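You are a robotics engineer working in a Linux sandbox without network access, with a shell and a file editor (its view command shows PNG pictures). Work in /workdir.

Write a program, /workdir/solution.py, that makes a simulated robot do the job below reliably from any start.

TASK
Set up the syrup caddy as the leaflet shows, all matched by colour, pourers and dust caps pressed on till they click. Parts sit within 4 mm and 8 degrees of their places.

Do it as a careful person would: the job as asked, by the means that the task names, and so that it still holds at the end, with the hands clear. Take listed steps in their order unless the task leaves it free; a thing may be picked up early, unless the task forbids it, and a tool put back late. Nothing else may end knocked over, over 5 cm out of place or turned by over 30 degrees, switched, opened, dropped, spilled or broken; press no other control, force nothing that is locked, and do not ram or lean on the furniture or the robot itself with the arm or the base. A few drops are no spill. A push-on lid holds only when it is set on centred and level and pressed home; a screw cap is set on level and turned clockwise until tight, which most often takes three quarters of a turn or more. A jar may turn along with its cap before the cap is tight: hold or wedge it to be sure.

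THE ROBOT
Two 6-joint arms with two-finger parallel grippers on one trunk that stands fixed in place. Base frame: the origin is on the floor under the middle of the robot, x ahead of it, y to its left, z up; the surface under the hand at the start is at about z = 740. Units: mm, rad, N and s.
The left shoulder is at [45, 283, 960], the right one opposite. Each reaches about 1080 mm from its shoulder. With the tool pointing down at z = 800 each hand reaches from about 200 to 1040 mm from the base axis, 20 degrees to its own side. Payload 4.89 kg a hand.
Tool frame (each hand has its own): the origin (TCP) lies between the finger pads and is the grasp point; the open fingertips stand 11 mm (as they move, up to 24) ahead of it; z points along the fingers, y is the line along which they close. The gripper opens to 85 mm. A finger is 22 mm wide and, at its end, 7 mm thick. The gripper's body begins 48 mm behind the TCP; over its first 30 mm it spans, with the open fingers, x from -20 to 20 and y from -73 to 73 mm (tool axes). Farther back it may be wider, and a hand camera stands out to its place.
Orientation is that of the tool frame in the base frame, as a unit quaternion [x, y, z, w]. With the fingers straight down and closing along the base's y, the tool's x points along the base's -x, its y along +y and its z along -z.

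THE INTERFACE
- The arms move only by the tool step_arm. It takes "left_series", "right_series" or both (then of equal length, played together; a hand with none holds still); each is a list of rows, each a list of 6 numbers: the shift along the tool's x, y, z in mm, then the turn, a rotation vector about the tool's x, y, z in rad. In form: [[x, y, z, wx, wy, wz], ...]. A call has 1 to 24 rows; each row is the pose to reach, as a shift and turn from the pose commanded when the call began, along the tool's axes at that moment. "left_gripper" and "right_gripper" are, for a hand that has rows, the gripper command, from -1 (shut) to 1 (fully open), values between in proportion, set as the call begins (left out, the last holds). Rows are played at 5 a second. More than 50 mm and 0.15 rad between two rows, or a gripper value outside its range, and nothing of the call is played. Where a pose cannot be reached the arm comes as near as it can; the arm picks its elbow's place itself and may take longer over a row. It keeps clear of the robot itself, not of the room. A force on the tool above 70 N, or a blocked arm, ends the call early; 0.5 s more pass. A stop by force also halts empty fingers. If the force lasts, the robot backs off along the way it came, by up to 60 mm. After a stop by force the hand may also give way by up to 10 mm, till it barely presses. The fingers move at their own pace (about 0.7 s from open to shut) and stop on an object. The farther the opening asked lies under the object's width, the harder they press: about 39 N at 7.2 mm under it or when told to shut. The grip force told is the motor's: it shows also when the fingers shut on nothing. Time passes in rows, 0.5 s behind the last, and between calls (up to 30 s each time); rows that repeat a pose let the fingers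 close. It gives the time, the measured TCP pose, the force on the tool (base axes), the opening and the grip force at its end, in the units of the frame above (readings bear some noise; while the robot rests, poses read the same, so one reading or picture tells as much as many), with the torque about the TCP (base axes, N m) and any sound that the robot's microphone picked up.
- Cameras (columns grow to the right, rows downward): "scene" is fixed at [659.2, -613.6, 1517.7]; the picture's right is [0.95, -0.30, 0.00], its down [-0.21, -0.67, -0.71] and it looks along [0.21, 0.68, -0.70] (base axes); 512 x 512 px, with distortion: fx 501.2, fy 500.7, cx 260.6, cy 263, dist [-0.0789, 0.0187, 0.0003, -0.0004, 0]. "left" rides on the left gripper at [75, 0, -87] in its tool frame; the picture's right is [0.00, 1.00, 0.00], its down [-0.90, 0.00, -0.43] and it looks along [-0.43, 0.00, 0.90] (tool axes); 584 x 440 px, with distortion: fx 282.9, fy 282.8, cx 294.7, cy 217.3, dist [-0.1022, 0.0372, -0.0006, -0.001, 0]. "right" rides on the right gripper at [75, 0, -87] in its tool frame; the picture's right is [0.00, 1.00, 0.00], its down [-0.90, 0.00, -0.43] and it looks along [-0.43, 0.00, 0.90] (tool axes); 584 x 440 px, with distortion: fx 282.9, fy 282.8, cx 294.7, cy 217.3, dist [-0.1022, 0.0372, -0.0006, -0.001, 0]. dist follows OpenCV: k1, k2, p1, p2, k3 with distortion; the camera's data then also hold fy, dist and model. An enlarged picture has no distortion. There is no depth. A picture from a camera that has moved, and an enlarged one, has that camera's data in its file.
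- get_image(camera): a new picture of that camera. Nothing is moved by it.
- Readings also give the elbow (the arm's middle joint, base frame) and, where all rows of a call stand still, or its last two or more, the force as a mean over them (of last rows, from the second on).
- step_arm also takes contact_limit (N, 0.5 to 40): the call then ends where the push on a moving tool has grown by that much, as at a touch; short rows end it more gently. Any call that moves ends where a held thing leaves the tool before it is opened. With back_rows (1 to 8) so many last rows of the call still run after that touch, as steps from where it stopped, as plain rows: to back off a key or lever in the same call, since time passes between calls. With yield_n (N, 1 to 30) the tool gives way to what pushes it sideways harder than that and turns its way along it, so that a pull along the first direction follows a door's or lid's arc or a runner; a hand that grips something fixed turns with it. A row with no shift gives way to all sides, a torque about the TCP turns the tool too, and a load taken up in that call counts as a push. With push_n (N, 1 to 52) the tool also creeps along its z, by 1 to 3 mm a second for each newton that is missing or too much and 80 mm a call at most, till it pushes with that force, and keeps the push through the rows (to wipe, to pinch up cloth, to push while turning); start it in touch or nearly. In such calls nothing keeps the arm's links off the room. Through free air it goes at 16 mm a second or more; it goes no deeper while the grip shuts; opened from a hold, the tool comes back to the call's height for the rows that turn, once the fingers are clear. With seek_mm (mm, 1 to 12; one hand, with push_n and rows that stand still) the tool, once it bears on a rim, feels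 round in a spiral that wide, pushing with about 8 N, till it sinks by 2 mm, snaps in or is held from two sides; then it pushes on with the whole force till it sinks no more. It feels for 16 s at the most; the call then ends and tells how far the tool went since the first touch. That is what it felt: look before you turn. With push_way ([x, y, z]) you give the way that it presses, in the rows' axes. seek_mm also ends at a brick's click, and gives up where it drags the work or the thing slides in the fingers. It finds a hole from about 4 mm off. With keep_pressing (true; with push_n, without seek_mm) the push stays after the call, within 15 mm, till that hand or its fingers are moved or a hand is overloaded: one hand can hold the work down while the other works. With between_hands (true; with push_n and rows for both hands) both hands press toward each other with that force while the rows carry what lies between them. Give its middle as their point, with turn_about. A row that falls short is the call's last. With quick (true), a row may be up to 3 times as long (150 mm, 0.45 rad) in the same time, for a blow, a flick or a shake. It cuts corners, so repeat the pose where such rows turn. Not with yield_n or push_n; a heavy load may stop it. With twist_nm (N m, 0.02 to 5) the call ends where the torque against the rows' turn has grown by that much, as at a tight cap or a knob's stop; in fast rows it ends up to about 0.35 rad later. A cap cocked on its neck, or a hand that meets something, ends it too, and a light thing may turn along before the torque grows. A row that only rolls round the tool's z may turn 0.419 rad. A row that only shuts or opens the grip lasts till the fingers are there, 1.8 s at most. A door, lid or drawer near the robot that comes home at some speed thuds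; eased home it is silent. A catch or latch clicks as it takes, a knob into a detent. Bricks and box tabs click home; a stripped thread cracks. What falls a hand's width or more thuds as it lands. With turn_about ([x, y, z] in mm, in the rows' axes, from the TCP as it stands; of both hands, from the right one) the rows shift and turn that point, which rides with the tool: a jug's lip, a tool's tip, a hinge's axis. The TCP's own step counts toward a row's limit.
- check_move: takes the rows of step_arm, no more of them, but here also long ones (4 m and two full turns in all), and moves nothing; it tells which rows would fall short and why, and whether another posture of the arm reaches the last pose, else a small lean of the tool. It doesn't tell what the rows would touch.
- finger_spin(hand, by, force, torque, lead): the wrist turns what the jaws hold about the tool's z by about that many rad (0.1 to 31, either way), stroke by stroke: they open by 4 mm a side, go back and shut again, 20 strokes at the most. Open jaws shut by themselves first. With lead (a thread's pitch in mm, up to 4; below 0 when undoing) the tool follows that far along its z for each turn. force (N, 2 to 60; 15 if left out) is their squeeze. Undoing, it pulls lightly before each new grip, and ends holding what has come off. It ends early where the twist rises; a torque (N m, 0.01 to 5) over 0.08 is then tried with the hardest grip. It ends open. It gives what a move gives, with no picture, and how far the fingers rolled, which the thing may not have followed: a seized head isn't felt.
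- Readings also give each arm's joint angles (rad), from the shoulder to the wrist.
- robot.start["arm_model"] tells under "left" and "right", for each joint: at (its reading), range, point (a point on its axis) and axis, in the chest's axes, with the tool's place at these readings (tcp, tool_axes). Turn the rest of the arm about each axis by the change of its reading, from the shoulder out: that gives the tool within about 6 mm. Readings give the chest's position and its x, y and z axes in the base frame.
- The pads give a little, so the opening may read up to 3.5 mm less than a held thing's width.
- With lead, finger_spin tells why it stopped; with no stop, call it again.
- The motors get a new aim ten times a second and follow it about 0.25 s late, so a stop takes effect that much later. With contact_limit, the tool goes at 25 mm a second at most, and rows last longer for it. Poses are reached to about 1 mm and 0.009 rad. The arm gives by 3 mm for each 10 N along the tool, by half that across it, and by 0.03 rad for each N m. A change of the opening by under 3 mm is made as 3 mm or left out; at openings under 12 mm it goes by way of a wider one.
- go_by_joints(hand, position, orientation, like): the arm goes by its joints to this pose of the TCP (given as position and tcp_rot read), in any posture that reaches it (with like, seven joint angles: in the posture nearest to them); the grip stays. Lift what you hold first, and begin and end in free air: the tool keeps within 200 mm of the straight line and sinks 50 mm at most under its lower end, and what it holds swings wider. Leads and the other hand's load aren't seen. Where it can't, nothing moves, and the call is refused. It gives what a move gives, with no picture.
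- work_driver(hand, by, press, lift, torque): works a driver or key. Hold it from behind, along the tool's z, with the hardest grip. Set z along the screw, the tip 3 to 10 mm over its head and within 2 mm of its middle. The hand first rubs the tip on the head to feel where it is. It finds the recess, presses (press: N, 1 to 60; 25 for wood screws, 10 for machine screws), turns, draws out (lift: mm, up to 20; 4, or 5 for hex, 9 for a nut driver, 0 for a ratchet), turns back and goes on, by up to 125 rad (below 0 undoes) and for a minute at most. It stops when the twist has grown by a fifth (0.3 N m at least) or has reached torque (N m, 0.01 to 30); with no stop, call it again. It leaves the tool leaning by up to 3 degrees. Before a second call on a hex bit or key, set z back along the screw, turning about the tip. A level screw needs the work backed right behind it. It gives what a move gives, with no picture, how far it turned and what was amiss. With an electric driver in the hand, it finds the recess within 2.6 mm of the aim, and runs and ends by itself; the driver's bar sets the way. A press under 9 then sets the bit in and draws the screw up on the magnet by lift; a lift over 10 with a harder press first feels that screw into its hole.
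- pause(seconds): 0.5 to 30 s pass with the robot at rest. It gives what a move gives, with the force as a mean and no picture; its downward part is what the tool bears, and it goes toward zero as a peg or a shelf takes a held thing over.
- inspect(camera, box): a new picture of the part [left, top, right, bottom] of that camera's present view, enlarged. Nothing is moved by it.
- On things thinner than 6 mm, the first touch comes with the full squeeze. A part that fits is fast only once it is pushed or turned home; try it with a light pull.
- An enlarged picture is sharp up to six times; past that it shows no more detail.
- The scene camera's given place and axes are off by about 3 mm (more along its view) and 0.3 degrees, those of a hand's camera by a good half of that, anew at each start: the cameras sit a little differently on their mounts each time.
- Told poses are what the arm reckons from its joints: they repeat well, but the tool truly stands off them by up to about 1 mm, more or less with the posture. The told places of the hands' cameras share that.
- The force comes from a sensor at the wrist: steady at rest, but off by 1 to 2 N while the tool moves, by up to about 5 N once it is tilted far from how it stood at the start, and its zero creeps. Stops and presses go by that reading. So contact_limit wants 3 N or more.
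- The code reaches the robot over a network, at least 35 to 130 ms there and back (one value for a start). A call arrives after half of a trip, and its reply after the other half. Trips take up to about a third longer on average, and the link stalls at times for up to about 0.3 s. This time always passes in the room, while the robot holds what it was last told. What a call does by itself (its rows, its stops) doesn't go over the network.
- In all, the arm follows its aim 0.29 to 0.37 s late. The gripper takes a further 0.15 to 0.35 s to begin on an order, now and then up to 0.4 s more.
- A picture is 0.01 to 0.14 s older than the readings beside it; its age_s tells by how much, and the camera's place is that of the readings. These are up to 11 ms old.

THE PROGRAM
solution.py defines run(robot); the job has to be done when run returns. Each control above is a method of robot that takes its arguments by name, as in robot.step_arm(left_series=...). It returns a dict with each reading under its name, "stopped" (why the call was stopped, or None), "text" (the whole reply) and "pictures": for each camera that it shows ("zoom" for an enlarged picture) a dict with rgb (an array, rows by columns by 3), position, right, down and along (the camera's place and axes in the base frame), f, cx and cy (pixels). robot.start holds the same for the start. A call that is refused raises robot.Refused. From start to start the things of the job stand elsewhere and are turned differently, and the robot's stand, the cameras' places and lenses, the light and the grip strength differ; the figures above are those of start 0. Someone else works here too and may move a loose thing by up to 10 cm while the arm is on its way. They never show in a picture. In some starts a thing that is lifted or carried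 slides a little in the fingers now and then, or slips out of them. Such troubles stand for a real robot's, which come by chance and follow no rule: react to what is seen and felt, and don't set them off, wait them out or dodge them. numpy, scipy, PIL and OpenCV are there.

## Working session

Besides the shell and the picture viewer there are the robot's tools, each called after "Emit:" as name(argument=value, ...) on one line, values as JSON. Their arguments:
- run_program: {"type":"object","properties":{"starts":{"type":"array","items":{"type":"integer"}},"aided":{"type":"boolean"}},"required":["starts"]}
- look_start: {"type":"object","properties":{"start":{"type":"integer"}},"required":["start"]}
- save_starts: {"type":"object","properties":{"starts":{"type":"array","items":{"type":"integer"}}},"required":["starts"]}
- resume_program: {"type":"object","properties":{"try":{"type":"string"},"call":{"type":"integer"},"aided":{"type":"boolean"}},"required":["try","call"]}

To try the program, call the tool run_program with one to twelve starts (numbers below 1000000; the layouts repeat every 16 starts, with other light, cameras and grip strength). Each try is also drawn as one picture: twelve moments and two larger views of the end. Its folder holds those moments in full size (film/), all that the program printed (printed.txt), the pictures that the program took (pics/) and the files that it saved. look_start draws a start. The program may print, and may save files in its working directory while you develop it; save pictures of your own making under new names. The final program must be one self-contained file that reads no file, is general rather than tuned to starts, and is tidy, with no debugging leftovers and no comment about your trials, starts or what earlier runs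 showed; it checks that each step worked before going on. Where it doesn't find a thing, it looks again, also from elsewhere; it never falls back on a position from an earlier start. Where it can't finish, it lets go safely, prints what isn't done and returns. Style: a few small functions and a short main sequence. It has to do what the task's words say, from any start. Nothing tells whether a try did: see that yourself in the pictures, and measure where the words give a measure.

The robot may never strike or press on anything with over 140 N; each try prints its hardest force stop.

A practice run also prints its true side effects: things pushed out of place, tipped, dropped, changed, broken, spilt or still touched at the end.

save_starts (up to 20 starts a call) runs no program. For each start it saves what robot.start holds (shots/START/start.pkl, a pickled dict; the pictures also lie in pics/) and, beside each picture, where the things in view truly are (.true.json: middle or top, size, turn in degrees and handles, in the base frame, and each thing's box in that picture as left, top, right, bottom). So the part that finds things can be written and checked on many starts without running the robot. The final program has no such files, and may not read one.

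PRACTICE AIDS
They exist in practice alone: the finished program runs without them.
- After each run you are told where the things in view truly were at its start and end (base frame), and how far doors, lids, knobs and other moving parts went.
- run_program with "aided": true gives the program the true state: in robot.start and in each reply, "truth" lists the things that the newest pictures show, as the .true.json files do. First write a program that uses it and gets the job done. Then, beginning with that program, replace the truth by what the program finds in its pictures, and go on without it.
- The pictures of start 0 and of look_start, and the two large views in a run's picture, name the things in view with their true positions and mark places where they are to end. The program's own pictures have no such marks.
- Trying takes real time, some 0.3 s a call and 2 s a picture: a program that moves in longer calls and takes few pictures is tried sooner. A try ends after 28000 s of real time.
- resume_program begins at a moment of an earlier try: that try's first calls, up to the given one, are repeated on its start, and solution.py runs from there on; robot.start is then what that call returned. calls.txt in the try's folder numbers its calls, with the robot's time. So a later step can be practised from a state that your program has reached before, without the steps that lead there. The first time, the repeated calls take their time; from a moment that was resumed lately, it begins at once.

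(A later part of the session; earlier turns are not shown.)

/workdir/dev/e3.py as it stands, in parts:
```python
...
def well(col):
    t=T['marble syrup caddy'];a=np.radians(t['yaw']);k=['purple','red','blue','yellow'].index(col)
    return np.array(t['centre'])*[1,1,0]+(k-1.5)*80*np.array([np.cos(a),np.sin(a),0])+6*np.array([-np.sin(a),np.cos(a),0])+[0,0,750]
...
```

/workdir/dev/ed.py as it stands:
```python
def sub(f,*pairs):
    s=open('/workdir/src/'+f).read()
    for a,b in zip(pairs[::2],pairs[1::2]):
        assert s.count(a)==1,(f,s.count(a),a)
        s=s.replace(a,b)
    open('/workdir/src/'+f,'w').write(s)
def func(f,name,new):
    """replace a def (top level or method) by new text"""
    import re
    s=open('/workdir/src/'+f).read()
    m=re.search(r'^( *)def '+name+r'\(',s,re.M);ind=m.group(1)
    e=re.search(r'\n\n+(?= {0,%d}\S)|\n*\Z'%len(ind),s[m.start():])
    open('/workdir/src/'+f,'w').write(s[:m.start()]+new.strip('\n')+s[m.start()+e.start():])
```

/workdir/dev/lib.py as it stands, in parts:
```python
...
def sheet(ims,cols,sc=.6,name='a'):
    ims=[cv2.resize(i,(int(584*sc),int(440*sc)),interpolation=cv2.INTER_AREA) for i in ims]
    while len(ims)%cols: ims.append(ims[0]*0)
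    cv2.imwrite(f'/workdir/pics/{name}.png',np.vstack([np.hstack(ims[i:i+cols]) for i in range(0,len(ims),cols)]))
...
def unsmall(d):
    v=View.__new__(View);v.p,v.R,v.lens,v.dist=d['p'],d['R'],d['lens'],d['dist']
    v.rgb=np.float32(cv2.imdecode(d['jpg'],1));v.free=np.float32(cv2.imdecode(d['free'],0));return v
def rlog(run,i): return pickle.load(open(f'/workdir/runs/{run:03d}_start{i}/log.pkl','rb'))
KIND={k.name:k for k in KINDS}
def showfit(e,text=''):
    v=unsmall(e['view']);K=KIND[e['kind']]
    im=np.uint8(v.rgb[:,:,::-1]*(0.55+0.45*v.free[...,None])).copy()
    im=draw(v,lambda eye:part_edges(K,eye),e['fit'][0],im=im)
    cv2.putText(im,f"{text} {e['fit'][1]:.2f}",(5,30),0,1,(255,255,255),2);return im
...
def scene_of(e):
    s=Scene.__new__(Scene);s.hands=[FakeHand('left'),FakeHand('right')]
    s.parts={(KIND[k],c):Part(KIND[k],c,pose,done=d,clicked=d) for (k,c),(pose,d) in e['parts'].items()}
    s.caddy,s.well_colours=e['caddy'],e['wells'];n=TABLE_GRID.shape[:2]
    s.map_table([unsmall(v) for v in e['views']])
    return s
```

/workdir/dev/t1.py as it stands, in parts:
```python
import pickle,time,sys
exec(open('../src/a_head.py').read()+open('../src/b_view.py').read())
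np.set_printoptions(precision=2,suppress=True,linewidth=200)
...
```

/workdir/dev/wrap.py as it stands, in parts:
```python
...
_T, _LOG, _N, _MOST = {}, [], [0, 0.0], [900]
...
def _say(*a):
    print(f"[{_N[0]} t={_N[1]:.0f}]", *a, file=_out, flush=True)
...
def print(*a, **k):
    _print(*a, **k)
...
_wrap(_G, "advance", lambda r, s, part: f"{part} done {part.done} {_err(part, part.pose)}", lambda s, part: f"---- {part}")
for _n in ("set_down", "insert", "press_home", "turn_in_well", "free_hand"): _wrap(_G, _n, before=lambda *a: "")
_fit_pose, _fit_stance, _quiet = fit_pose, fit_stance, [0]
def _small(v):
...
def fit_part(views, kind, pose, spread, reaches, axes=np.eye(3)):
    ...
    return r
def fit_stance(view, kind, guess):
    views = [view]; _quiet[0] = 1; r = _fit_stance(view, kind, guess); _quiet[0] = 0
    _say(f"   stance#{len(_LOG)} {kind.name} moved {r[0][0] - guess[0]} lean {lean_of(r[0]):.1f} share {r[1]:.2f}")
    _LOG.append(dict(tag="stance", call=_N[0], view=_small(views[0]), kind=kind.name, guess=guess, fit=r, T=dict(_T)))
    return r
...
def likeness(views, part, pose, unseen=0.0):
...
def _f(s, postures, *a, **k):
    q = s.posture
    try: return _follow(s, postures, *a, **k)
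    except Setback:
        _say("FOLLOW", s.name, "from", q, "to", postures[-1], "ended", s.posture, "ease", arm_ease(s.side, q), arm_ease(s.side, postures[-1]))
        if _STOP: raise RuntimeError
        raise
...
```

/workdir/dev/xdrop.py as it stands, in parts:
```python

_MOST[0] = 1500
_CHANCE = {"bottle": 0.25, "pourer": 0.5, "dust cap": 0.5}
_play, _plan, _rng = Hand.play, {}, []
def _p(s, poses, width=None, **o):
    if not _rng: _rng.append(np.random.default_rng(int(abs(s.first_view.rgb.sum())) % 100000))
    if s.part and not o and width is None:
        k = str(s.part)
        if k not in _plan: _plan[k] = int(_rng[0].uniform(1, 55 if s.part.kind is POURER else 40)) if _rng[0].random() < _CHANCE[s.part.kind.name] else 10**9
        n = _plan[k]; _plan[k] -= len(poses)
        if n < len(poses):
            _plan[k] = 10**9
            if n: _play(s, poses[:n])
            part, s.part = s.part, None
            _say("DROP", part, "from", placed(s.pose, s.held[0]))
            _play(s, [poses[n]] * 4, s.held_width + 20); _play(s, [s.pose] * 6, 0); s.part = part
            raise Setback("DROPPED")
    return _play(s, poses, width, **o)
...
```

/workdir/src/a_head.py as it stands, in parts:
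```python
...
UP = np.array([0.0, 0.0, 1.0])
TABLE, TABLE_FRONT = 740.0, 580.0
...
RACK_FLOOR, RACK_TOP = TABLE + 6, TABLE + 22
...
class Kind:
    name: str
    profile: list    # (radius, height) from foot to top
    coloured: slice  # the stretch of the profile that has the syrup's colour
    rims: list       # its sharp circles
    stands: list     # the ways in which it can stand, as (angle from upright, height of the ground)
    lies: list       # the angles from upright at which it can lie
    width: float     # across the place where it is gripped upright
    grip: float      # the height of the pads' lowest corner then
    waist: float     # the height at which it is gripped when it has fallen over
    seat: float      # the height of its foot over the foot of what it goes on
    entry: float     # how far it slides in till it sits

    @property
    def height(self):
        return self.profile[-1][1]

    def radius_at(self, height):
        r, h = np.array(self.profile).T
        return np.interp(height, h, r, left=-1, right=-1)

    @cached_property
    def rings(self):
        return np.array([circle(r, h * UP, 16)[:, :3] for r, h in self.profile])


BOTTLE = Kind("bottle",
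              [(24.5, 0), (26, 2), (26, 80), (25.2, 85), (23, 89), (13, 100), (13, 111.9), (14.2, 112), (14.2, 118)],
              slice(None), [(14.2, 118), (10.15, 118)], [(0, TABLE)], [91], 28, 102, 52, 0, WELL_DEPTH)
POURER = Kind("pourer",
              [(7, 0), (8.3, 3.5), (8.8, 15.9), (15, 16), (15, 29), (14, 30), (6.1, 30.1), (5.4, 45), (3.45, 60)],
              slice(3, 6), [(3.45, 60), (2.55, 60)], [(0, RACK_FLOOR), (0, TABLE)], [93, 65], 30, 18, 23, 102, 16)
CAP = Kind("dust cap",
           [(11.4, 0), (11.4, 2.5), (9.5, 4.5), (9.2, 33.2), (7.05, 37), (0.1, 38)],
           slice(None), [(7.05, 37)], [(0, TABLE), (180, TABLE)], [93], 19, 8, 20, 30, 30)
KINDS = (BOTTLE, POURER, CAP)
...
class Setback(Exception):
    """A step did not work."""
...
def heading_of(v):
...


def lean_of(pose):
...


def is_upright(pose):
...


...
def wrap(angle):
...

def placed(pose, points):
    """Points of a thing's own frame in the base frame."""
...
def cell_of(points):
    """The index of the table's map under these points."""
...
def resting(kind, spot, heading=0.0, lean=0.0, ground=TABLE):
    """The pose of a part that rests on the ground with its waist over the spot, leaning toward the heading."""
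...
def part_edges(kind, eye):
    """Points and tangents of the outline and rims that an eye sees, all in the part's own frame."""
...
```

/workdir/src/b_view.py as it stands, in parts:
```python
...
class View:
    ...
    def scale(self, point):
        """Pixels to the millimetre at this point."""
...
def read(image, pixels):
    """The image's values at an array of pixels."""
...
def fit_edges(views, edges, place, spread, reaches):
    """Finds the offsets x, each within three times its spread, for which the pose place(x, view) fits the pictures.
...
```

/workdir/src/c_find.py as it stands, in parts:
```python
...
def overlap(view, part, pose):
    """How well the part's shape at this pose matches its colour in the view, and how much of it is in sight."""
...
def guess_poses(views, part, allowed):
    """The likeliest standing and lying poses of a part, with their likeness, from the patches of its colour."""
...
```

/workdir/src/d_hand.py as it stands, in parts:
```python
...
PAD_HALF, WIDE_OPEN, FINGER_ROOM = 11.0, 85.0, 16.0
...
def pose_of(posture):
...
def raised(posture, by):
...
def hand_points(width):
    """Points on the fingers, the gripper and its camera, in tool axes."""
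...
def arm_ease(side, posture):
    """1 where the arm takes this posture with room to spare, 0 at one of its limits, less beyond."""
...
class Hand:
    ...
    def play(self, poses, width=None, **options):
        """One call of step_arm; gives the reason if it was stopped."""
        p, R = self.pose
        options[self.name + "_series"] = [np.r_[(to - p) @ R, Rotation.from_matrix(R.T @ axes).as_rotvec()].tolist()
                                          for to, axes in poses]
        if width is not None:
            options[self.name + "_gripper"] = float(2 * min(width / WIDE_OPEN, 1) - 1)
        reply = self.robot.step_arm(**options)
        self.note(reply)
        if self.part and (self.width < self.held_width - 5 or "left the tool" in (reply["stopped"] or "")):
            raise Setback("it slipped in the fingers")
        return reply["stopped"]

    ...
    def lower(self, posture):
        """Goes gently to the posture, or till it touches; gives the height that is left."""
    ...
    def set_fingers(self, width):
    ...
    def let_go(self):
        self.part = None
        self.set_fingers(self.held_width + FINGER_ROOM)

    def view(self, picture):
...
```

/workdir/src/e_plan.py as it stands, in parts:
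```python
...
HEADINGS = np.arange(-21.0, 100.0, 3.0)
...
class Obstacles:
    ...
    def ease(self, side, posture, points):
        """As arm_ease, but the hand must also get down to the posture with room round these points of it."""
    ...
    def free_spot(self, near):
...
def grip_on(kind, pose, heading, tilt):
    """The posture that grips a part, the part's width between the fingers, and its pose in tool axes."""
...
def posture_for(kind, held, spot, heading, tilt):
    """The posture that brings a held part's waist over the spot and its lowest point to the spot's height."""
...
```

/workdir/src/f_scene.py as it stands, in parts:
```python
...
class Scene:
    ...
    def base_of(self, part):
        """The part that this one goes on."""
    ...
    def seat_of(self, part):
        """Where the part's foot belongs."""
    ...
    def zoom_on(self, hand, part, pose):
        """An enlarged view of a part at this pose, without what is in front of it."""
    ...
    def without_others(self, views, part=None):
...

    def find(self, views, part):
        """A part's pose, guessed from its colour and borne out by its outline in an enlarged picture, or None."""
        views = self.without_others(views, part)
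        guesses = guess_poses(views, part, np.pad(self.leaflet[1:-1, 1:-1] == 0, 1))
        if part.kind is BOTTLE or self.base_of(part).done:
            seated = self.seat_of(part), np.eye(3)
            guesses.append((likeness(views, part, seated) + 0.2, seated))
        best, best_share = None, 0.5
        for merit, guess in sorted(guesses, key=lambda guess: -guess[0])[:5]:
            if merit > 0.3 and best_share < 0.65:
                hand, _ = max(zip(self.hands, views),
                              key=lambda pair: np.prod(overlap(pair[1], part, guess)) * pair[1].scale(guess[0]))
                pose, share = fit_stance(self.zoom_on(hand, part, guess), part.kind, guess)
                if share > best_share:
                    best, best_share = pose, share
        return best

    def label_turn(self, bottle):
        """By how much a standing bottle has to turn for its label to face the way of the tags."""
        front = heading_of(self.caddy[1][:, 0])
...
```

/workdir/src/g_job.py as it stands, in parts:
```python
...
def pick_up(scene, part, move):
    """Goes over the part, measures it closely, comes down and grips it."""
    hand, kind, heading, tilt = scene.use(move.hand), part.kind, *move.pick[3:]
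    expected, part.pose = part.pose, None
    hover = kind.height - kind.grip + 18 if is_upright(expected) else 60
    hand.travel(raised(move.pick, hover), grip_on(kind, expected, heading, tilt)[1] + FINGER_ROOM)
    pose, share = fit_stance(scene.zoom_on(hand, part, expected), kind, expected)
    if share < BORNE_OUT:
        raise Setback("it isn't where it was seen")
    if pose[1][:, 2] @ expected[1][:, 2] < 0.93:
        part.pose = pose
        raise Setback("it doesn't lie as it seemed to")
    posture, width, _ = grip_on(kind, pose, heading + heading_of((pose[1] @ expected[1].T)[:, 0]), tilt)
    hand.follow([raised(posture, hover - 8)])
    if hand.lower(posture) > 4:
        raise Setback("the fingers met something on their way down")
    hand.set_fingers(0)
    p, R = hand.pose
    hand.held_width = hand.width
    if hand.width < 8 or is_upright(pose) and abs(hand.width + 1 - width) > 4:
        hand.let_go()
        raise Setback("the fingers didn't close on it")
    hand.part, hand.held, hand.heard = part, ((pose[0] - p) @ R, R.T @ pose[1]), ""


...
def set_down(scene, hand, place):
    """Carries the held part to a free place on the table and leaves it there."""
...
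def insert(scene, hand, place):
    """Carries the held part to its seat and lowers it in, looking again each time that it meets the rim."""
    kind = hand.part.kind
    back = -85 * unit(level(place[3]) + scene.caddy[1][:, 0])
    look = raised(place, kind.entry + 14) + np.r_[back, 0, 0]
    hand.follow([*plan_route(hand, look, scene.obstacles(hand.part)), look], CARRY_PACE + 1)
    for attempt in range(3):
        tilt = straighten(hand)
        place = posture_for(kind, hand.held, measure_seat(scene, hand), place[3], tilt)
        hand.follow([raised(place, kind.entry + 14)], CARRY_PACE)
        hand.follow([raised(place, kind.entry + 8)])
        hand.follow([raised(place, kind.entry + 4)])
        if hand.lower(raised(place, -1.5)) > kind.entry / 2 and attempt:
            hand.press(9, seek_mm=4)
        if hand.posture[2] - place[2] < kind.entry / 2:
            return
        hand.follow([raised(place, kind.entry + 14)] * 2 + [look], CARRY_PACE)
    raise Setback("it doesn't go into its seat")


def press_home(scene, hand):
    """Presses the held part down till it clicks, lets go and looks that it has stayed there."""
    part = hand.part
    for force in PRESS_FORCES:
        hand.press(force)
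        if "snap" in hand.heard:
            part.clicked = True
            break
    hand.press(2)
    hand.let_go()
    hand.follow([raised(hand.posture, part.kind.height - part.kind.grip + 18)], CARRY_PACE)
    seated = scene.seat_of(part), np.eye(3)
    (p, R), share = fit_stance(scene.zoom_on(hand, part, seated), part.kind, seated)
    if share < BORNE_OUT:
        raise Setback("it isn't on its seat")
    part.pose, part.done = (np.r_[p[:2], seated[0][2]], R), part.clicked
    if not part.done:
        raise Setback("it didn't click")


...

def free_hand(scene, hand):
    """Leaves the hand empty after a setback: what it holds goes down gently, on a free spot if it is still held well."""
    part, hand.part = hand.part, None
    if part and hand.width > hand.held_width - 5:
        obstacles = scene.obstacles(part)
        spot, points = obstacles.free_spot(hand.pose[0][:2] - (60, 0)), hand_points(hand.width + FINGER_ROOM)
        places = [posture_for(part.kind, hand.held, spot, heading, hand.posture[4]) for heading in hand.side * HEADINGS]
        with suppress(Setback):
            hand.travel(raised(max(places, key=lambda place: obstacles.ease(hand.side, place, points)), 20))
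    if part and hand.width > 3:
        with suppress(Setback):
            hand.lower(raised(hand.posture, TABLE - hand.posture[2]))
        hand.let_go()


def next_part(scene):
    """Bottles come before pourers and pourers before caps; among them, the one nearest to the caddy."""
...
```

View /workdir/pics/a.png

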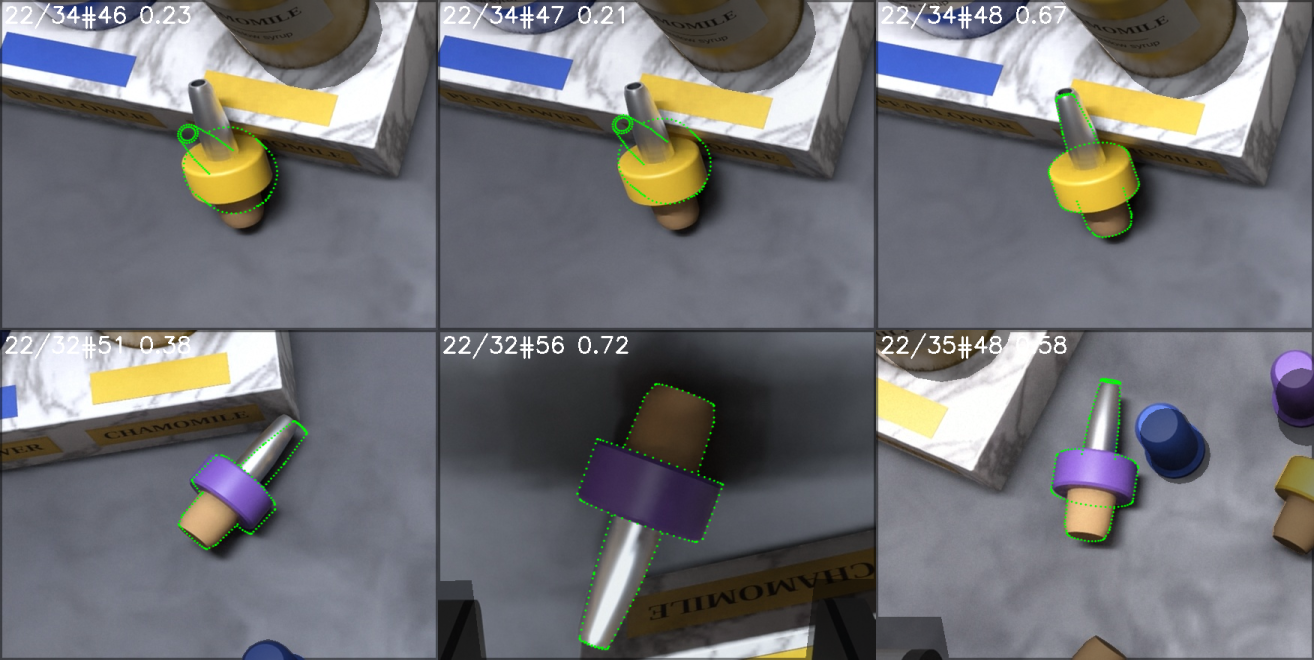

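```bash
cd /workdir && python3 - <<'E'
import sys;sys.path.insert(0,'dev')
from ed import *
sub('a_head.py','[(0, TABLE)], [91], 28','[(0, TABLE)], [91, 65], 28','[93, 65], 30','[93, 65, 40], 30','(180, TABLE)], [93], 19','(180, TABLE)], [93, 55], 19',
'# the angles from upright at which it can lie','# angles from upright at which it lies, flat or propped up')
func('c_find.py','fit_stance','''
def fit_stance(views, kind, guess):
    """The pose that fits best among the ways in which a part can rest about as guessed, and its share of edges."""
    spot, heading, reaches = placed(guess, kind.waist * UP), heading_of(guess[1][:, 2]), (9, 4, 2, 1, 0.5)

    def fit_fallen(turn, lean):
        def place(x, _view=None):
            return resting(kind, spot[:2] + x[:2], heading + turn + x[2], lean + x[3], ground + x[4])

        x, share = fit_edges(views, lambda eye: part_edges(kind, eye), place, np.array([8, 8, 15, 8, 1]), reaches)
        return place(x), share

    if abs(guess[1][2, 2]) > 0.94:
        high = is_upright(guess) and guess[0][2] > RACK_FLOOR + 2
        poses = [guess] if high else [resting(kind, spot, 0, *stand) for stand in kind.stands]
        fits = [fit_part(views, kind, pose, (8, 8, 0.4, 0, 0, 0), reaches) for pose in poses]
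    else:
        ground = TABLE
        fits = [fit_fallen(turn, lean) for turn in (-25, 0, 25, 155, 180, 205) for lean in kind.lies]
    return max(fits, key=lambda fit: fit[1])
''')
func('f_scene.py','find','''
    def find(self, views, part):
        """A part's pose, guessed from its colour and borne out by its outline in enlarged pictures, or None."""
        views = self.without_others(views, part)
        guesses = guess_poses(views, part, np.pad(self.leaflet[1:-1, 1:-1] == 0, 1))
        if part.kind is BOTTLE or self.base_of(part).done:
            seated = self.seat_of(part), np.eye(3)
            guesses.append((likeness(views, part, seated) + 0.2, seated))
        best, best_share = None, 0.5
        for merit, guess in sorted(guesses, key=lambda guess: -guess[0])[:5]:
            if merit > 0.3 and best_share < 0.65:
                clarity = [np.prod(overlap(view, part, guess)) * view.scale(guess[0]) for view in views]
                least = max(clarity) * (1 if is_upright(guess) else 0.4)
                zooms = [self.zoom_on(hand, part, guess) for hand, clear in zip(self.hands, clarity) if clear >= least]
                pose, share = fit_stance(zooms, part.kind, guess)
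                if share > best_share:
                    best, best_share = pose, share
        return best
''')
sub('g_job.py','fit_stance(scene.zoom_on(hand, part, expected), kind, expected)','fit_stance([scene.zoom_on(hand, part, expected)], kind, expected)',
'fit_stance(scene.zoom_on(hand, part, seated), part.kind, seated)','fit_stance([scene.zoom_on(hand, part, seated)], part.kind, seated)',
'''    kind = hand.part.kind
    back =''','''    kind, hand.part.clicked = hand.part.kind, False
    back =''')
func('g_job.py','free_hand','''
def free_hand(scene, hand):
    """Leaves the hand empty after a setback: what it holds goes down gently, on a free spot if it is still held well."""
    if hand.part:
        obstacles, points = scene.obstacles(hand.part), hand_points(hand.width + FINGER_ROOM)
        spot = obstacles.free_spot(hand.pose[0][:2] - (60, 0))
        places = [posture_for(hand.part.kind, hand.held, spot, heading, hand.posture[4]) for heading in hand.side * HEADINGS]
        with suppress(Setback):
            set_down(scene, hand, max(places, key=lambda place: obstacles.ease(hand.side, place, points)))
    if hand.held_width is not None:
        hand.part = None
        if hand.width > 3:
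            with suppress(Setback):
                hand.lower(raised(hand.posture, TABLE - hand.posture[2]))
        hand.let_go()
''')
sub('d_hand.py','''            raise Setback("it slipped in the fingers")''','''            self.part = None
            raise Setback("it slipped in the fingers")''',
'''        self.part = None
        self.set_fingers(self.held_width + FINGER_ROOM)''','''        width, self.part, self.held_width = self.held_width, None, None
        self.set_fingers(width + FINGER_ROOM)''')
sub('../dev/wrap.py','''def fit_stance(view, kind, guess):
    views = [view]; _quiet[0] = 1; r = _fit_stance(view, kind, guess)''','''def fit_stance(views, kind, guess):
    _quiet[0] = 1; r = _fit_stance(views, kind, guess)''','''tag="stance", call=_N[0], view=_small(views[0]),''','''tag="stance", call=_N[0], view=_small(views[0]), views=[_small(v) for v in views[1:]],''',
'''    except Setback:
        _say("FOLLOW"''','''    except Setback as e:
        if "DROP" not in str(e): _say("FOLLOW"''')
sub('../dev/xdrop.py','_play(s, [s.pose] * 6, 0); s.part = part','_play(s, [s.pose] * 6); s.width = 0',
'int(_rng[0].uniform(1, 55 if s.part.kind is POURER else 40))','int(_rng[0].uniform(12, 55 if s.part.kind is POURER else 45))','"bottle": 0.25','"bottle": 0.35')
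E
cat > dev/t24.py <<'E'
exec(open('/workdir/dev/lib.py').read())
ims=[]
for a in sys.argv[1:]:
    r,rest=a.split('/');s,i=rest.split('#');e=rlog(int(r),int(s))[int(i)];t=time.time()
    e['fit']=fit_stance([unsmall(v) for v in [e['view']]+e.get('views',[])],KIND[e['kind']],e['guess'])
    print(a,placed(e['fit'][0],KIND[e['kind']].height/2*UP),lean_of(e['fit'][0]),e['fit'][1],time.time()-t);ims.append(showfit(e,a))
sheet(ims,min(len(ims),4),.6)
E
python3 dev/t24.py 22/34#48 22/32#51 22/32#56 22/35#48;dev/build.sh dev/wrap.py dev/xdrop.py
```

```text
22/34#48 [816.06  43.52 766.68] 38.388340940386165 0.7849462365591398 1.8771297931671143
22/32#51 [823.79 -26.35 754.33] 93.0157720223184 0.3712574850299401 1.8198926448822021
22/32#56 [823.24 -24.3  759.78] 64.31940373818603 0.6685393258426966 1.8398106098175049
22/35#48 [767.61 -39.77 761.54] 58.0654880608714 0.5957446808510638 1.7146966457366943
1347 solution.py
```

Emit:
run_program(starts=[34,36,37,38,39,40], aided=true)

```text
start 34: the program ran to its end; ended at 1033 s after 590 calls; force stops 0; side effects: none; picture: runs/023_start34/film.png
truly, at the start (base frame, mm): marble syrup caddy middle [893.0, 135.0, 757.0], turned -102.0 degrees; purple syrup bottle middle [858.0, 374.0, 799.0], turned -85.0 degrees; red syrup bottle middle [961.0, 436.0, 799.0], turned -112.0 degrees; blue syrup bottle middle [972.0, 358.0, 799.0], turned -90.0 degrees; yellow syrup bottle middle [757.0, 338.0, 799.0], turned -71.0 degrees; purple pourer middle [930.0, -211.0, 776.0], turned -87.0 degrees; purple dust cap middle [749.0, -94.0, 759.0], turned -64.0 degrees; red pourer middle [924.0, -95.0, 776.0], turned -87.0 degrees; red dust cap middle [796.0, -160.0, 759.0], turned -124.0 degrees; blue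 pourer middle [933.0, -269.0, 776.0], turned -87.0 degrees; blue dust cap middle [727.0, -16.0, 759.0], turned -75.0 degrees; yellow pourer middle [927.0, -153.0, 776.0], turned -87.0 degrees; yellow dust cap middle [858.0, -127.0, 759.0], turned -89.0 degrees; beech pourer rest middle [928.0, -182.0, 751.0], turned -87.0 degrees
truly, at the end (base frame, mm): marble syrup caddy middle [893.0, 135.0, 757.0], turned -102.0 degrees; purple syrup bottle middle [923.0, 251.0, 809.0], turned -101.0 degrees; red syrup bottle middle [907.0, 174.0, 809.0], turned -101.0 degrees; blue syrup bottle middle [892.0, 94.0, 809.0], turned -99.0 degrees; yellow syrup bottle middle [876.0, 15.0, 809.0], turned -101.0 degrees; purple pourer middle [923.0, 251.0, 882.0], turned -22.0 degrees; purple dust cap middle [923.0, 251.0, 901.0], turned -69.0 degrees; red pourer middle [907.0, 174.0, 882.0], turned -75.0 degrees; red dust cap middle [907.0, 174.0, 901.0], turned -136.0 degrees; blue pourer middle [892.0, 94.0, 882.0], turned 144.0 degrees; blue dust cap middle [892.0, 94.0, 901.0], turned -24.0 degrees; yellow pourer middle [876.0, 15.0, 882.0], turned -38.0 degrees; yellow dust cap middle [876.0, 15.0, 901.0], turned -96.0 degrees; beech pourer rest middle [931.0, -179.0, 751.0], turned -87.0 degrees
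the yellow bottle: DROPPED
the red bottle: DROPPED
the blue pourer: DROPPED
the blue dust cap: DROPPED
The caddy is set up.

start 36: the program ran to its end; ended at 1036 s after 562 calls; force stops 0; side effects: none; picture: runs/023_start36/film.png
truly, at the start (base frame, mm): marble syrup caddy middle [922.0, 129.0, 757.0], turned -96.0 degrees; purple syrup bottle middle [755.0, 250.0, 799.0], turned -95.0 degrees; red syrup bottle middle [1063.0, 450.0, 799.0], turned -81.0 degrees; blue syrup bottle middle [928.0, 351.0, 799.0], turned -83.0 degrees; yellow syrup bottle middle [968.0, 467.0, 799.0], turned -73.0 degrees; purple pourer middle [933.0, -257.0, 776.0], turned -99.0 degrees; purple dust cap middle [763.0, -54.0, 759.0], turned -119.0 degrees; red pourer middle [951.0, -142.0, 776.0], turned -99.0 degrees; red dust cap middle [844.0, -156.0, 759.0], turned -102.0 degrees; blue pourer middle [925.0, -314.0, 776.0], turned -99.0 degrees; blue dust cap middle [851.0, -81.0, 759.0], turned -68.0 degrees; yellow pourer middle [942.0, -200.0, 776.0], turned -99.0 degrees; yellow dust cap middle [807.0, -211.0, 759.0], turned -78.0 degrees
truly, at the end (base frame, mm): marble syrup caddy middle [922.0, 129.0, 757.0], turned -96.0 degrees; purple syrup bottle middle [942.0, 248.0, 809.0], turned -95.0 degrees; red syrup bottle middle [932.0, 168.0, 809.0], turned -96.0 degrees; blue syrup bottle middle [924.0, 88.0, 809.0], turned -96.0 degrees; yellow syrup bottle middle [915.0, 9.0, 809.0], turned -97.0 degrees; purple pourer middle [942.0, 248.0, 882.0], turned -13.0 degrees; purple dust cap middle [942.0, 248.0, 901.0], turned -134.0 degrees; red pourer middle [932.0, 168.0, 882.0], turned -62.0 degrees; red dust cap middle [932.0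, 168.0, 901.0], turned -115.0 degrees; blue pourer middle [924.0, 88.0, 882.0], turned -87.0 degrees; blue dust cap middle [924.0, 88.0, 901.0], turned -59.0 degrees; yellow pourer middle [915.0, 9.0, 882.0], turned 64.0 degrees; yellow dust cap middle [915.0, 9.0, 901.0], turned -73.0 degrees
the purple bottle: DROPPED
the red bottle: DROPPED
the yellow pourer: DROPPED
the blue pourer: DROPPED
the blue dust cap: DROPPED
the purple dust cap: DROPPED
the red dust cap: it isn't where it was seen
The caddy is set up.

start 37: the program ran to its end; ended at 1096 s after 574 calls; force stops 0; side effects: none; picture: runs/023_start37/film.png
truly, at the start (base frame, mm): marble syrup caddy middle [900.0, 136.0, 757.0], turned -78.0 degrees; purple syrup bottle middle [815.0, 361.0, 799.0], turned -75.0 degrees; red syrup bottle middle [995.0, 441.0, 799.0], turned -75.0 degrees; blue syrup bottle middle [900.0, 356.0, 799.0], turned -97.0 degrees; yellow syrup bottle middle [867.0, 470.0, 799.0], turned -71.0 degrees; purple pourer middle [961.0, -248.0, 776.0], turned -113.0 degrees; purple dust cap middle [752.0, -63.0, 759.0], turned -126.0 degrees; red pourer middle [1006.0, -141.0, 776.0], turned -113.0 degrees; red dust cap middle [770.0, -267.0, 759.0], turned -71.0 degrees; blue pourer middle [939.0, -301.0, 776.0], turned -113.0 degrees; blue dust cap middle [813.0, -89.0, 759.0], turned -109.0 degrees; yellow pourer middle [983.0, -194.0, 776.0], turned -113.0 degrees; yellow dust cap middle [806.0, -171.0, 759.0], turned -124.0 degrees
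truly, at the end (base frame, mm): marble syrup caddy middle [900.0, 136.0, 757.0], turned -78.0 degrees; purple syrup bottle middle [881.0, 254.0, 809.0], turned -78.0 degrees; red syrup bottle middle [899.0, 176.0, 809.0], turned -79.0 degrees; blue syrup bottle middle [913.0, 98.0, 809.0], turned -77.0 degrees; yellow syrup bottle middle [931.0, 19.0, 809.0], turned -80.0 degrees; purple pourer middle [881.0, 254.0, 882.0], turned -169.0 degrees; purple dust cap middle [881.0, 254.0, 901.0], turned -144.0 degrees; red pourer middle [899.0, 176.0, 882.0], turned -92.0 degrees; red dust cap middle [899.0, 176.0, 901.0], turned -56.0 degrees; blue pourer middle [913.0, 98.0, 882.0], turned 172.0 degrees; blue dust cap middle [913.0, 98.0, 901.0], turned -105.0 degrees; yellow pourer middle [931.0, 19.0, 882.0], turned -107.0 degrees; yellow dust cap middle [931.0, 19.0, 901.0], turned -114.0 degrees
the red pourer: DROPPED
the yellow pourer: DROPPED
the purple pourer: DROPPED
the blue pourer: DROPPED
the blue dust cap: DROPPED
the purple dust cap: DROPPED
The caddy is set up.

start 38: the program ran to its end; ended at 1027 s after 572 calls; force stops 0; side effects: none; picture: runs/023_start38/film.png
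truly, at the start (base frame, mm): marble syrup caddy middle [860.0, 118.0, 757.0], turned -106.0 degrees; purple syrup bottle middle [765.0, 367.0, 799.0], turned -69.0 degrees; red syrup bottle middle [1073.0, 427.0, 799.0], turned -62.0 degrees; blue syrup bottle middle [904.0, 362.0, 799.0], turned -101.0 degrees; yellow syrup bottle middle [863.0, 482.0, 799.0], turned -120.0 degrees; purple pourer middle [955.0, -243.0, 776.0], turned -73.0 degrees; purple dust cap middle [815.0, -157.0, 759.0], turned -93.0 degrees; red pourer middle [920.0, -132.0, 776.0], turned -73.0 degrees; red dust cap middle [787.0, -281.0, 759.0], turned -74.0 degrees; blue pourer middle [972.0, -299.0, 776.0], turned -73.0 degrees; blue dust cap middle [833.0, -103.0, 759.0], turned -113.0 degrees; yellow pourer middle [938.0, -188.0, 776.0], turned -73.0 degrees; yellow dust cap middle [774.0, -178.0, 759.0], turned -77.0 degrees; beech pourer rest middle [946.0, -216.0, 751.0], turned -73.0 degrees
truly, at the end (base frame, mm): marble syrup caddy middle [861.0, 118.0, 757.0], turned -106.0 degrees; purple syrup bottle middle [898.0, 231.0, 809.0], turned -105.0 degrees; red syrup bottle middle [876.0, 154.0, 809.0], turned -107.0 degrees; blue syrup bottle middle [855.0, 79.0, 809.0], turned -105.0 degrees; yellow syrup bottle middle [835.0, 0.0, 809.0], turned -105.0 degrees; purple pourer middle [898.0, 231.0, 882.0], turned -22.0 degrees; purple dust cap middle [898.0, 231.0, 901.0], turned -78.0 degrees; red pourer middle [876.0, 154.0, 882.0], turned -19.0 degrees; red dust cap middle [876.0, 154.0, 901.0], turned -42.0 degrees; blue pourer middle [855.0, 79.0, 882.0], turned -61.0 degrees; blue dust cap middle [855.0, 79.0, 901.0], turned -139.0 degrees; yellow pourer middle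 [835.0, 0.0, 882.0], turned -102.0 degrees; yellow dust cap middle [835.0, 0.0, 901.0], turned -90.0 degrees
the red bottle: DROPPED
the yellow pourer: DROPPED
the blue dust cap: DROPPED
the purple dust cap: it isn't where it was seen
the red dust cap: DROPPED
the red dust cap: it isn't where it was seen
the purple dust cap: DROPPED
The caddy is set up.

start 39: the program ran to its end; ended at 1171 s after 616 calls; force stops 0; side effects: none; picture: runs/023_start39/film.png
truly, at the start (base frame, mm): marble syrup caddy middle [923.0, 118.0, 757.0], turned -86.0 degrees; purple syrup bottle middle [721.0, 227.0, 799.0], turned -117.0 degrees; red syrup bottle middle [856.0, 345.0, 799.0], turned -110.0 degrees; blue syrup bottle middle [953.0, 399.0, 799.0], turned -71.0 degrees; yellow syrup bottle middle [732.0, 448.0, 799.0], turned -92.0 degrees; purple pourer middle [934.0, -262.0, 776.0], turned -94.0 degrees; purple dust cap middle [720.0, -32.0, 759.0], turned -85.0 degrees; red pourer middle [942.0, -146.0, 776.0], turned -94.0 degrees; red dust cap middle [782.0, -267.0, 759.0], turned -117.0 degrees; blue pourer middle [930.0, -320.0, 776.0], turned -94.0 degrees; blue dust cap middle [813.0, 21.0, 759.0], turned -59.0 degrees; yellow pourer middle [938.0, -204.0, 776.0], turned -94.0 degrees; yellow dust cap middle [859.0, -161.0, 759.0], turned -128.0 degrees
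truly, at the end (base frame, mm): marble syrup caddy middle [923.0, 118.0, 757.0], turned -86.0 degrees; purple syrup bottle middle [920.0, 238.0, 809.0], turned -87.0 degrees; red syrup bottle middle [926.0, 158.0, 809.0], turned -86.0 degrees; blue syrup bottle middle [931.0, 78.0, 809.0], turned -86.0 degrees; yellow syrup bottle middle [936.0, -2.0, 809.0], turned -86.0 degrees; purple pourer middle [920.0, 238.0, 882.0], turned -46.0 degrees; purple dust cap middle [920.0, 238.0, 901.0], turned 50.0 degrees; red pourer middle [926.0, 158.0, 882.0], turned -70.0 degrees; red dust cap middle [926.0, 158.0, 901.0], turned -103.0 degrees; blue pourer middle [931.0, 78.0, 882.0], turned -56.0 degrees; blue dust cap middle [931.0, 78.0, 901.0], turned -71.0 degrees; yellow pourer middle [936.0, -2.0, 882.0], turned 134.0 degrees; yellow dust cap middle [936.0, -2.0, 901.0], turned -120.0 degrees
the red bottle: DROPPED
the blue bottle: it slipped in the fingers
the yellow bottle: DROPPED
the red bottle: it isn't where it was seen
the yellow pourer: DROPPED
the purple pourer: DROPPED
the blue pourer: DROPPED
the purple dust cap: DROPPED
The caddy is set up.

start 40: the program ran to its end; ended at 810 s after 459 calls; force stops 0; side effects: none; picture: runs/023_start40/film.png
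truly, at the start (base frame, mm): marble syrup caddy middle [837.0, 134.0, 757.0], turned -106.0 degrees; purple syrup bottle middle [803.0, 357.0, 799.0], turned -109.0 degrees; red syrup bottle middle [980.0, 445.0, 799.0], turned -86.0 degrees; blue syrup bottle middle [1005.0, 317.0, 799.0], turned -67.0 degrees; yellow syrup bottle middle [791.0, 476.0, 799.0], turned -65.0 degrees; purple pourer middle [929.0, -197.0, 776.0], turned -82.0 degrees; purple dust cap middle [759.0, -80.0, 759.0], turned -108.0 degrees; red pourer middle [913.0, -82.0, 776.0], turned -82.0 degrees; red dust cap middle [830.0, -282.0, 759.0], turned -71.0 degrees; blue pourer middle [938.0, -254.0, 776.0], turned -82.0 degrees; blue dust cap middle [844.0, -70.0, 759.0], turned -109.0 degrees; yellow pourer middle [921.0, -140.0, 776.0], turned -82.0 degrees; yellow dust cap middle [817.0, -158.0, 759.0], turned -57.0 degrees
truly, at the end (base frame, mm): marble syrup caddy middle [837.0, 134.0, 757.0], turned -106.0 degrees; purple syrup bottle middle [876.0, 247.0, 809.0], turned -106.0 degrees; red syrup bottle middle [789.0, 276.0, 766.0], turned 0.0 degrees; blue syrup bottle middle [832.0, 94.0, 809.0], turned -107.0 degrees; yellow syrup bottle middle [810.0, 16.0, 809.0], turned -107.0 degrees; purple pourer middle [876.0, 247.0, 882.0], turned 172.0 degrees; purple dust cap middle [876.0, 247.0, 901.0], turned -128.0 degrees; red pourer middle [913.0, -82.0, 776.0], turned -82.0 degrees; red dust cap middle [830.0, -282.0, 759.0], turned -71.0 degrees; blue pourer middle [832.0, 94.0, 882.0], turned -70.0 degrees; blue dust cap middle [832.0, 94.0, 901.0], turned -127.0 degrees; yellow pourer middle [810.0, 16.0, 882.0], turned -46.0 degrees; yellow dust cap middle [810.0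, 16.0, 901.0], turned -62.0 degrees; beech pourer rest middle [925.0, -168.0, 751.0], turned -82.0 degrees
the red bottle: DROPPED
the red bottle: no hand can get at it
the red bottle: no hand can get at it
the red bottle: no hand can get at it
the red bottle: no hand can get at it
the red bottle: no hand can get at it
the red bottle: no hand can get at it
the red bottle: no hand can get at it
the red bottle: no hand can get at it
the red bottle: no hand can get at it
the red bottle: no hand can get at it
the red bottle: no hand can get at it
the purple pourer: DROPPED
the purple dust cap: DROPPED
Not done: the red bottle, the red dust cap, the red pourer
```

```bash
cd /workdir && python3 dev/dr.py 23; cp runs/023_start40/film/11*.png pics/a.png
```

```text
== 023_start34
  yellow bottle 169: drop@790,25,788 > 682,154,768/90 > set > 700,103,799/0 > ins
  red bottle 198: drop@794,237,754 > 800,227,799/0 > ins
  blue pourer 390: drop@810,109,881 > 741,126,758/93 ERR[0, 0, 4] > set > 699,122,770/0 > ins
  blue dust cap 461: drop@878,94,926 > 732,71,753/92 > set > 699,70,759/0 > ins
== 023_start36
  purple bottle 67: drop@941,249,782 > 941,247,809/0
  red bottle 150: drop@840,188,765 > 739,315,767/91 > set > 700,264,799/0 > ins
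  yellow pourer 265: drop@833,22,833 > 786,-77,755/93 > set > 682,25,756/92 > set > 700,31,770/0 > ins
  blue pourer 329: drop@824,-15,766 > 825,-10,770/0 > ins
  blue dust cap 434: drop@923,88,926 > 925,88,901/0
  purple dust cap 452: drop@804,179,754 > 804,187,759/0 > ins
  red dust cap 465: > 465!it isn't where it was seen > 762,-200,759/0 > ins
== 023_start37
  red pourer 179: drop@848,-1,754 > 847,8,770/0 > ins
  yellow pourer 196: drop@872,-82,754 > 875,-79,770/0 > ins
  purple pourer 215: drop@765,9,755 > 801,2,753/94 > None > 796,33,754/94 > set > 692,29,755/93 > set > 701,30,770/0 > ins
  blue pourer 238: drop@821,-58,788 > 829,-9,754/93 > set > 685,-140,755/93 > set > 694,-147,770/0 > ins
  blue dust cap 450: drop@819,65,754 > 820,70,759/0 > ins
  purple dust cap 467: drop@767,166,753 > 770,162,759/0 > ins
== 023_start38
  red bottle 179: drop@920,379,754 > 918,380,799/0 > ins
  yellow pourer 252: drop@845,-143,785 > 865,-176,757/93 > set > 691,-125,755/93 > set > 700,-96,770/0 > ins
  blue dust cap 414: drop@854,77,920 > 855,77,901/0
  purple dust cap 514: drop@808,220,761 > 807,229,759/0 > ins
  red dust cap 467: drop@763,113,755 > 761,121,759/0 > 480!it isn't where it was seen > 760,185,759/0 > ins
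  purple dust cap 514: drop@808,220,761 > 807,229,759/0 > ins
== 023_start39
    [120 t=190]     step_arm stopped: stopped in row 5 (left hand): the held thing left the tool; the commanded pose is now the measured one heard: None
    [120 t=190] FOLLOW left from [949.5 396.7 867.4  24.1  39.6] to [843.3  68.4 915.3   9.   40. ] ended [908.2 373.1 881.4  22.7  40.1] ease 1 1
  red bottle 97: drop@925,158,782 > 933,158,800/0 ERR[8, 0, -10] > 156!it isn't where it was seen > 924,159,809/0
  blue bottle 120: > 120!it slipped in the fingers > 956,400,799/0 > ins
  yellow bottle 139: drop@784,229,754 > 785,221,799/0 > ins
  yellow pourer 280: drop@852,-12,754 > None > 849,37,756/94 > set > 691,58,755/93 > set > 700,68,770/0 > ins
  purple pourer 335: drop@807,-78,740 > 807,-78,770/0 > ins
  purple pourer 335: drop@807,-78,740 > 807,-78,770/0 > ins
  blue pourer 352: drop@893,-172,772 > 888,-178,770/0 > ins
  purple dust cap 509: drop@788,140,753 > 765,137,752/93 > set > 698,144,759/0 > ins
== 023_start40
  red bottle 126: drop@767,197,784 > 788,276,766/91 > 170!no hand can get at it
  purple pourer 225: drop@773,-100,790 > None > 779,-193,754/92 > set > 693,-167,754/93 > set > 698,-173,770/0 > ins
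  purple dust cap 355: drop@782,222,806 > 729,248,750/93 > set > 691,258,759/0 > ins
  purple dust cap 355: drop@782,222,806 > 729,248,750/93 > set > 691,258,759/0 > ins
```

View /workdir/pics/a.png

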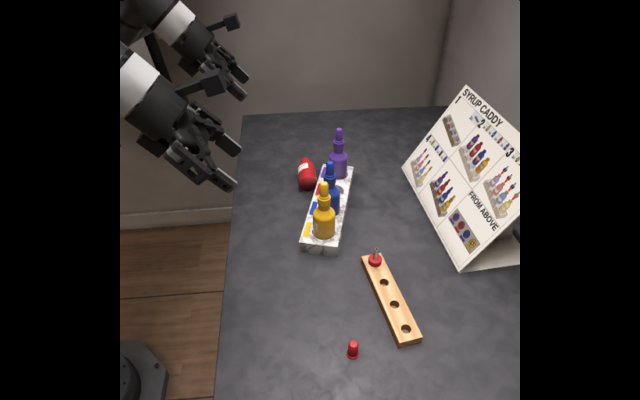

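```bash
cd /workdir && cat > dev/t25.py <<'E'
exec(open('/workdir/dev/lib.py').read())
L=[e for e in rlog(23,40) if e['tag']=='map'];s=scene_of(L[5])
part=s.parts[BOTTLE,'red'];print(part.pose[0],heading_of(part.pose[1][:,2]))
ob=s.obstacles(part);h=heading_of(part.pose[1][:,2])
for side in (1,-1):
  for hd in (h,h+180):
    for tilt in (-30,-15,0,15,30,45):
        q,w,_=grip_on(BOTTLE,part.pose,hd,tilt);P=placed(pose_of(q),hand_points(w+16));d=ob.grown[0][cell_of(P)]-P[:,2]
        print(side,round(hd),tilt,'w %.0f arm %.2f above %.2f rise %.0f'%(w,arm_ease(side,q),arm_ease(side,raised(q,975-q[2])),d.max()),hand_points(w+16)[d.argmax()])
E
python3 dev/t25.py | head -14; grep -B7 "find the.*None" runs/023_start3[79]/dev.txt runs/023_start40/dev.txt | grep "stance\|find\|likeness" | cut -c10-150; grep -B8 -A8 "red bottle: it isn't" runs/023_start39/dev.txt | cut -c1-150; grep -B5 "find the red bottle" runs/023_start39/dev.txt | tail -22| grep "stance\|find" | cut -c1-150
```

```text
[787.11 216.71 767.31] 89.42487527948778
1 89 -30 w 52 arm 0.73 above 0.73 rise 13 [ 0.   39.33 16.94]
1 89 -15 w 52 arm 1.00 above 1.00 rise 30 [-16.  67. -25.]
1 89 0 w 52 arm 1.00 above 1.00 rise 38 [-16.  67. -25.]
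1 89 15 w 52 arm 1.00 above 1.00 rise 43 [-16.  67. -25.]
1 89 30 w 52 arm 1.00 above 1.00 rise 51 [-16.  67. -25.]
1 89 45 w 52 arm 1.00 above 1.00 rise 55 [-16.  67. -25.]
1 269 -30 w 52 arm -10.50 above -10.50 rise 51 [ 16. -67. -25.]
1 269 -15 w 52 arm -11.24 above -11.24 rise 43 [ 16. -67. -25.]
1 269 0 w 52 arm -11.90 above -11.90 rise 38 [ 16. -67. -25.]
1 269 15 w 52 arm -12.57 above -12.57 rise 30 [ 16. -67. -25.]
1 269 30 w 52 arm -13.32 above -13.32 rise 13 [  0.   -39.33  16.94]
1 269 45 w 52 arm -14.31 above -14.31 rise 20 [-11.   -42.    16.94]
-1 89 -30 w 52 arm -6.27 above -6.95 rise 13 [ 0.   39.33 16.94]
start37/dev.txt-[246 t=439]    likeness the purple pourer done False 0.07 [801.4   2.5 753.2] lean 93.8 err [  6.4 -30.5  -0.8] yaw -69.0
start37/dev.txt-[248 t=439]    stance#47 pourer moved [-48.3  -9.9   0.1] lean 96.9 share 0.37
start37/dev.txt-[250 t=439]    stance#48 pourer moved [-48.3 -10.2   0.3] lean 95.9 share 0.35
start37/dev.txt-[251 t=439]    stance#49 pourer moved [-8.8 -9.6  0. ] lean 0.0 share 0.16
start37/dev.txt-[252 t=439]    stance#50 pourer moved [-8.2  1.5 -6. ] lean 0.0 share 0.11
start37/dev.txt:[252 t=439] find the purple pourer None (7.2s)
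start39/dev.txt-[290 t=505]    stance#58 pourer moved [-25.7 -40.7   1.1] lean 93.0 share 0.47
start39/dev.txt-[292 t=505]    stance#59 pourer moved [-25.8 -40.4   1.2] lean 93.0 share 0.46
start39/dev.txt-[293 t=505]    stance#60 pourer moved [-2.1 -3.3 -6. ] lean 0.0 share 0.17
start39/dev.txt-[294 t=505]    stance#61 pourer moved [-4.9 -5.  -0. ] lean 0.0 share 0.19
start39/dev.txt:[294 t=505] find the yellow pourer None (6.5s)
start39/dev.txt-[296 t=505]    stance#62 pourer moved [-25.7 -40.7   1. ] lean 93.1 share 0.47
start39/dev.txt-[298 t=505]    stance#63 pourer moved [-25.9 -40.4   1.1] lean 92.8 share 0.47
start39/dev.txt-[299 t=505]    stance#64 pourer moved [-1.7 -2.9 -6. ] lean 0.0 share 0.18
start39/dev.txt-[300 t=505]    stance#65 pourer moved [-4.9 -5.  -0. ] lean 0.0 share 0.17
start39/dev.txt:[300 t=505] find the yellow pourer None (6.3s)
start40/dev.txt-[233 t=365]    likeness the purple dust cap done False 0.07 [757.5 -79.2 759. ] lean 0.0 err [ 15.5 -40.2  -0. ] yaw -81.0
start40/dev.txt-[234 t=365]    stance#52 dust cap moved [-0.6 -0.9  0.2] lean 0.0 share 0.94
start40/dev.txt-[234 t=365] find the purple dust cap [741.7 -38.5 759.2] lean 0.0 err [-0.3  0.5  0.2] yaw -81.0 (0.3s)
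start40/dev.txt-[236 t=365]    stance#53 pourer moved [-40.8  26.7  -0.1] lean 94.0 share 0.46
start40/dev.txt-[238 t=365]    stance#54 pourer moved [-41.3  26.8   0. ] lean 94.5 share 0.43
start40/dev.txt-[239 t=365]    stance#55 pourer moved [-2.3  7.6 -0. ] lean 0.0 share 0.22
start40/dev.txt-[240 t=365]    stance#56 pourer moved [-1.1  7.2 -6. ] lean 0.0 share 0.20
start40/dev.txt:[240 t=365] find the purple pourer None (6.9s)
start40/dev.txt-[242 t=365]    stance#57 pourer moved [-40.8  26.8  -0. ] lean 93.7 share 0.47
start40/dev.txt-[244 t=365]    stance#58 pourer moved [-41.3  26.8  -0.1] lean 94.5 share 0.44
start40/dev.txt-[245 t=365]    stance#59 pourer moved [-0.6  7.3 -6. ] lean 0.0 share 0.22
start40/dev.txt-[246 t=365]    stance#60 pourer moved [-1.1  7.2 -6. ] lean 0.0 share 0.21
start40/dev.txt:[246 t=365] find the purple pourer None (6.9s)
[148 t=239] find the yellow bottle [784.9 220.6 799. ] lean 0.0 err [-1.1  1.6  0. ] yaw -84.0 (0.5s)
[148 t=239] survey  (1.2s)
[148 t=239] advance ---- the red bottle
[152 t=248]    fit#33 bottle moved [0.8 9.6 0.5] lean 0.0 share 0.44
[152 t=248] read_label 180.0 doubt 0.0 (0.0s)
[152 t=248] label_turn the red bottle 4.0 [933.4 167.  800. ] lean 0.0 err [ 8.4  9.  -9. ] yaw -91.0 caddy -86.0 (0.2s)
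[152 t=248] plan_move the red bottle to [925.5 158.5 750. ] ease 1.00 left [930.  166.1 868.3  15.   40. ] [922.1 157.3 877.3  19.   40. ] (0.3s)
[156 t=255]    stance#34 bottle moved [-5.9 -8.4 -1.2] lean 0.0 share 0.13
[156 t=255] PRINT the red bottle: it isn't where it was seen
[156 t=255] free_hand 
[156 t=255] free_hand 
[162 t=263]    stance#36 bottle moved [-1.6  0.2 -0. ] lean 0.0 share 0.65
[162 t=263] find the red bottle [923.7 158.7 808.9] lean 0.0 err [-1.3  0.7 -0.1] yaw -91.0 (0.4s)
[162 t=263] survey  (1.1s)
[162 t=263] advance ---- the yellow bottle
[166 t=272]    fit#37 bottle moved [ 1.8 -1.6 -0.1] lean 0.0 share 0.90
[166 t=272] read_label -174.5 doubt 0.5 (0.0s)
[39 t=65]    stance#1 bottle moved [-1.1  0.3 -0.2] lean 0.0 share 0.82
[39 t=65] find the purple bottle [720.  228.8 798.8] lean 0.0 err [-1.   1.8 -0.2] yaw -117.0 (0.5s)
[40 t=65]    stance#2 bottle moved [-1.3 -1.7 -0.2] lean 0.0 share 0.92
[40 t=65] find the red bottle [856.2 344.3 798.8] lean 0.0 err [ 0.2 -0.7 -0.2] yaw -110.0 (0.5s)
[106 t=166]    stance#22 bottle moved [-1.7  0.4  0. ] lean 0.0 share 0.64
[107 t=166]    stance#23 bottle moved [ 2.  -1.6  0.5] lean 0.0 share 0.63
[108 t=166]    stance#24 bottle moved [ 3.3 -2.3  0.5] lean 0.0 share 0.65
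[108 t=166] find the red bottle [932.6 157.5 799.5] lean 0.0 err [ 7.6 -0.5 -9.5] yaw -91.0 (0.8s)
[156 t=255]    stance#34 bottle moved [-5.9 -8.4 -1.2] lean 0.0 share 0.13
[162 t=263]    stance#36 bottle moved [-1.6  0.2 -0. ] lean 0.0 share 0.65
[162 t=263] find the red bottle [923.7 158.7 808.9] lean 0.0 err [-1.3  0.7 -0.1] yaw -91.0 (0.4s)
```

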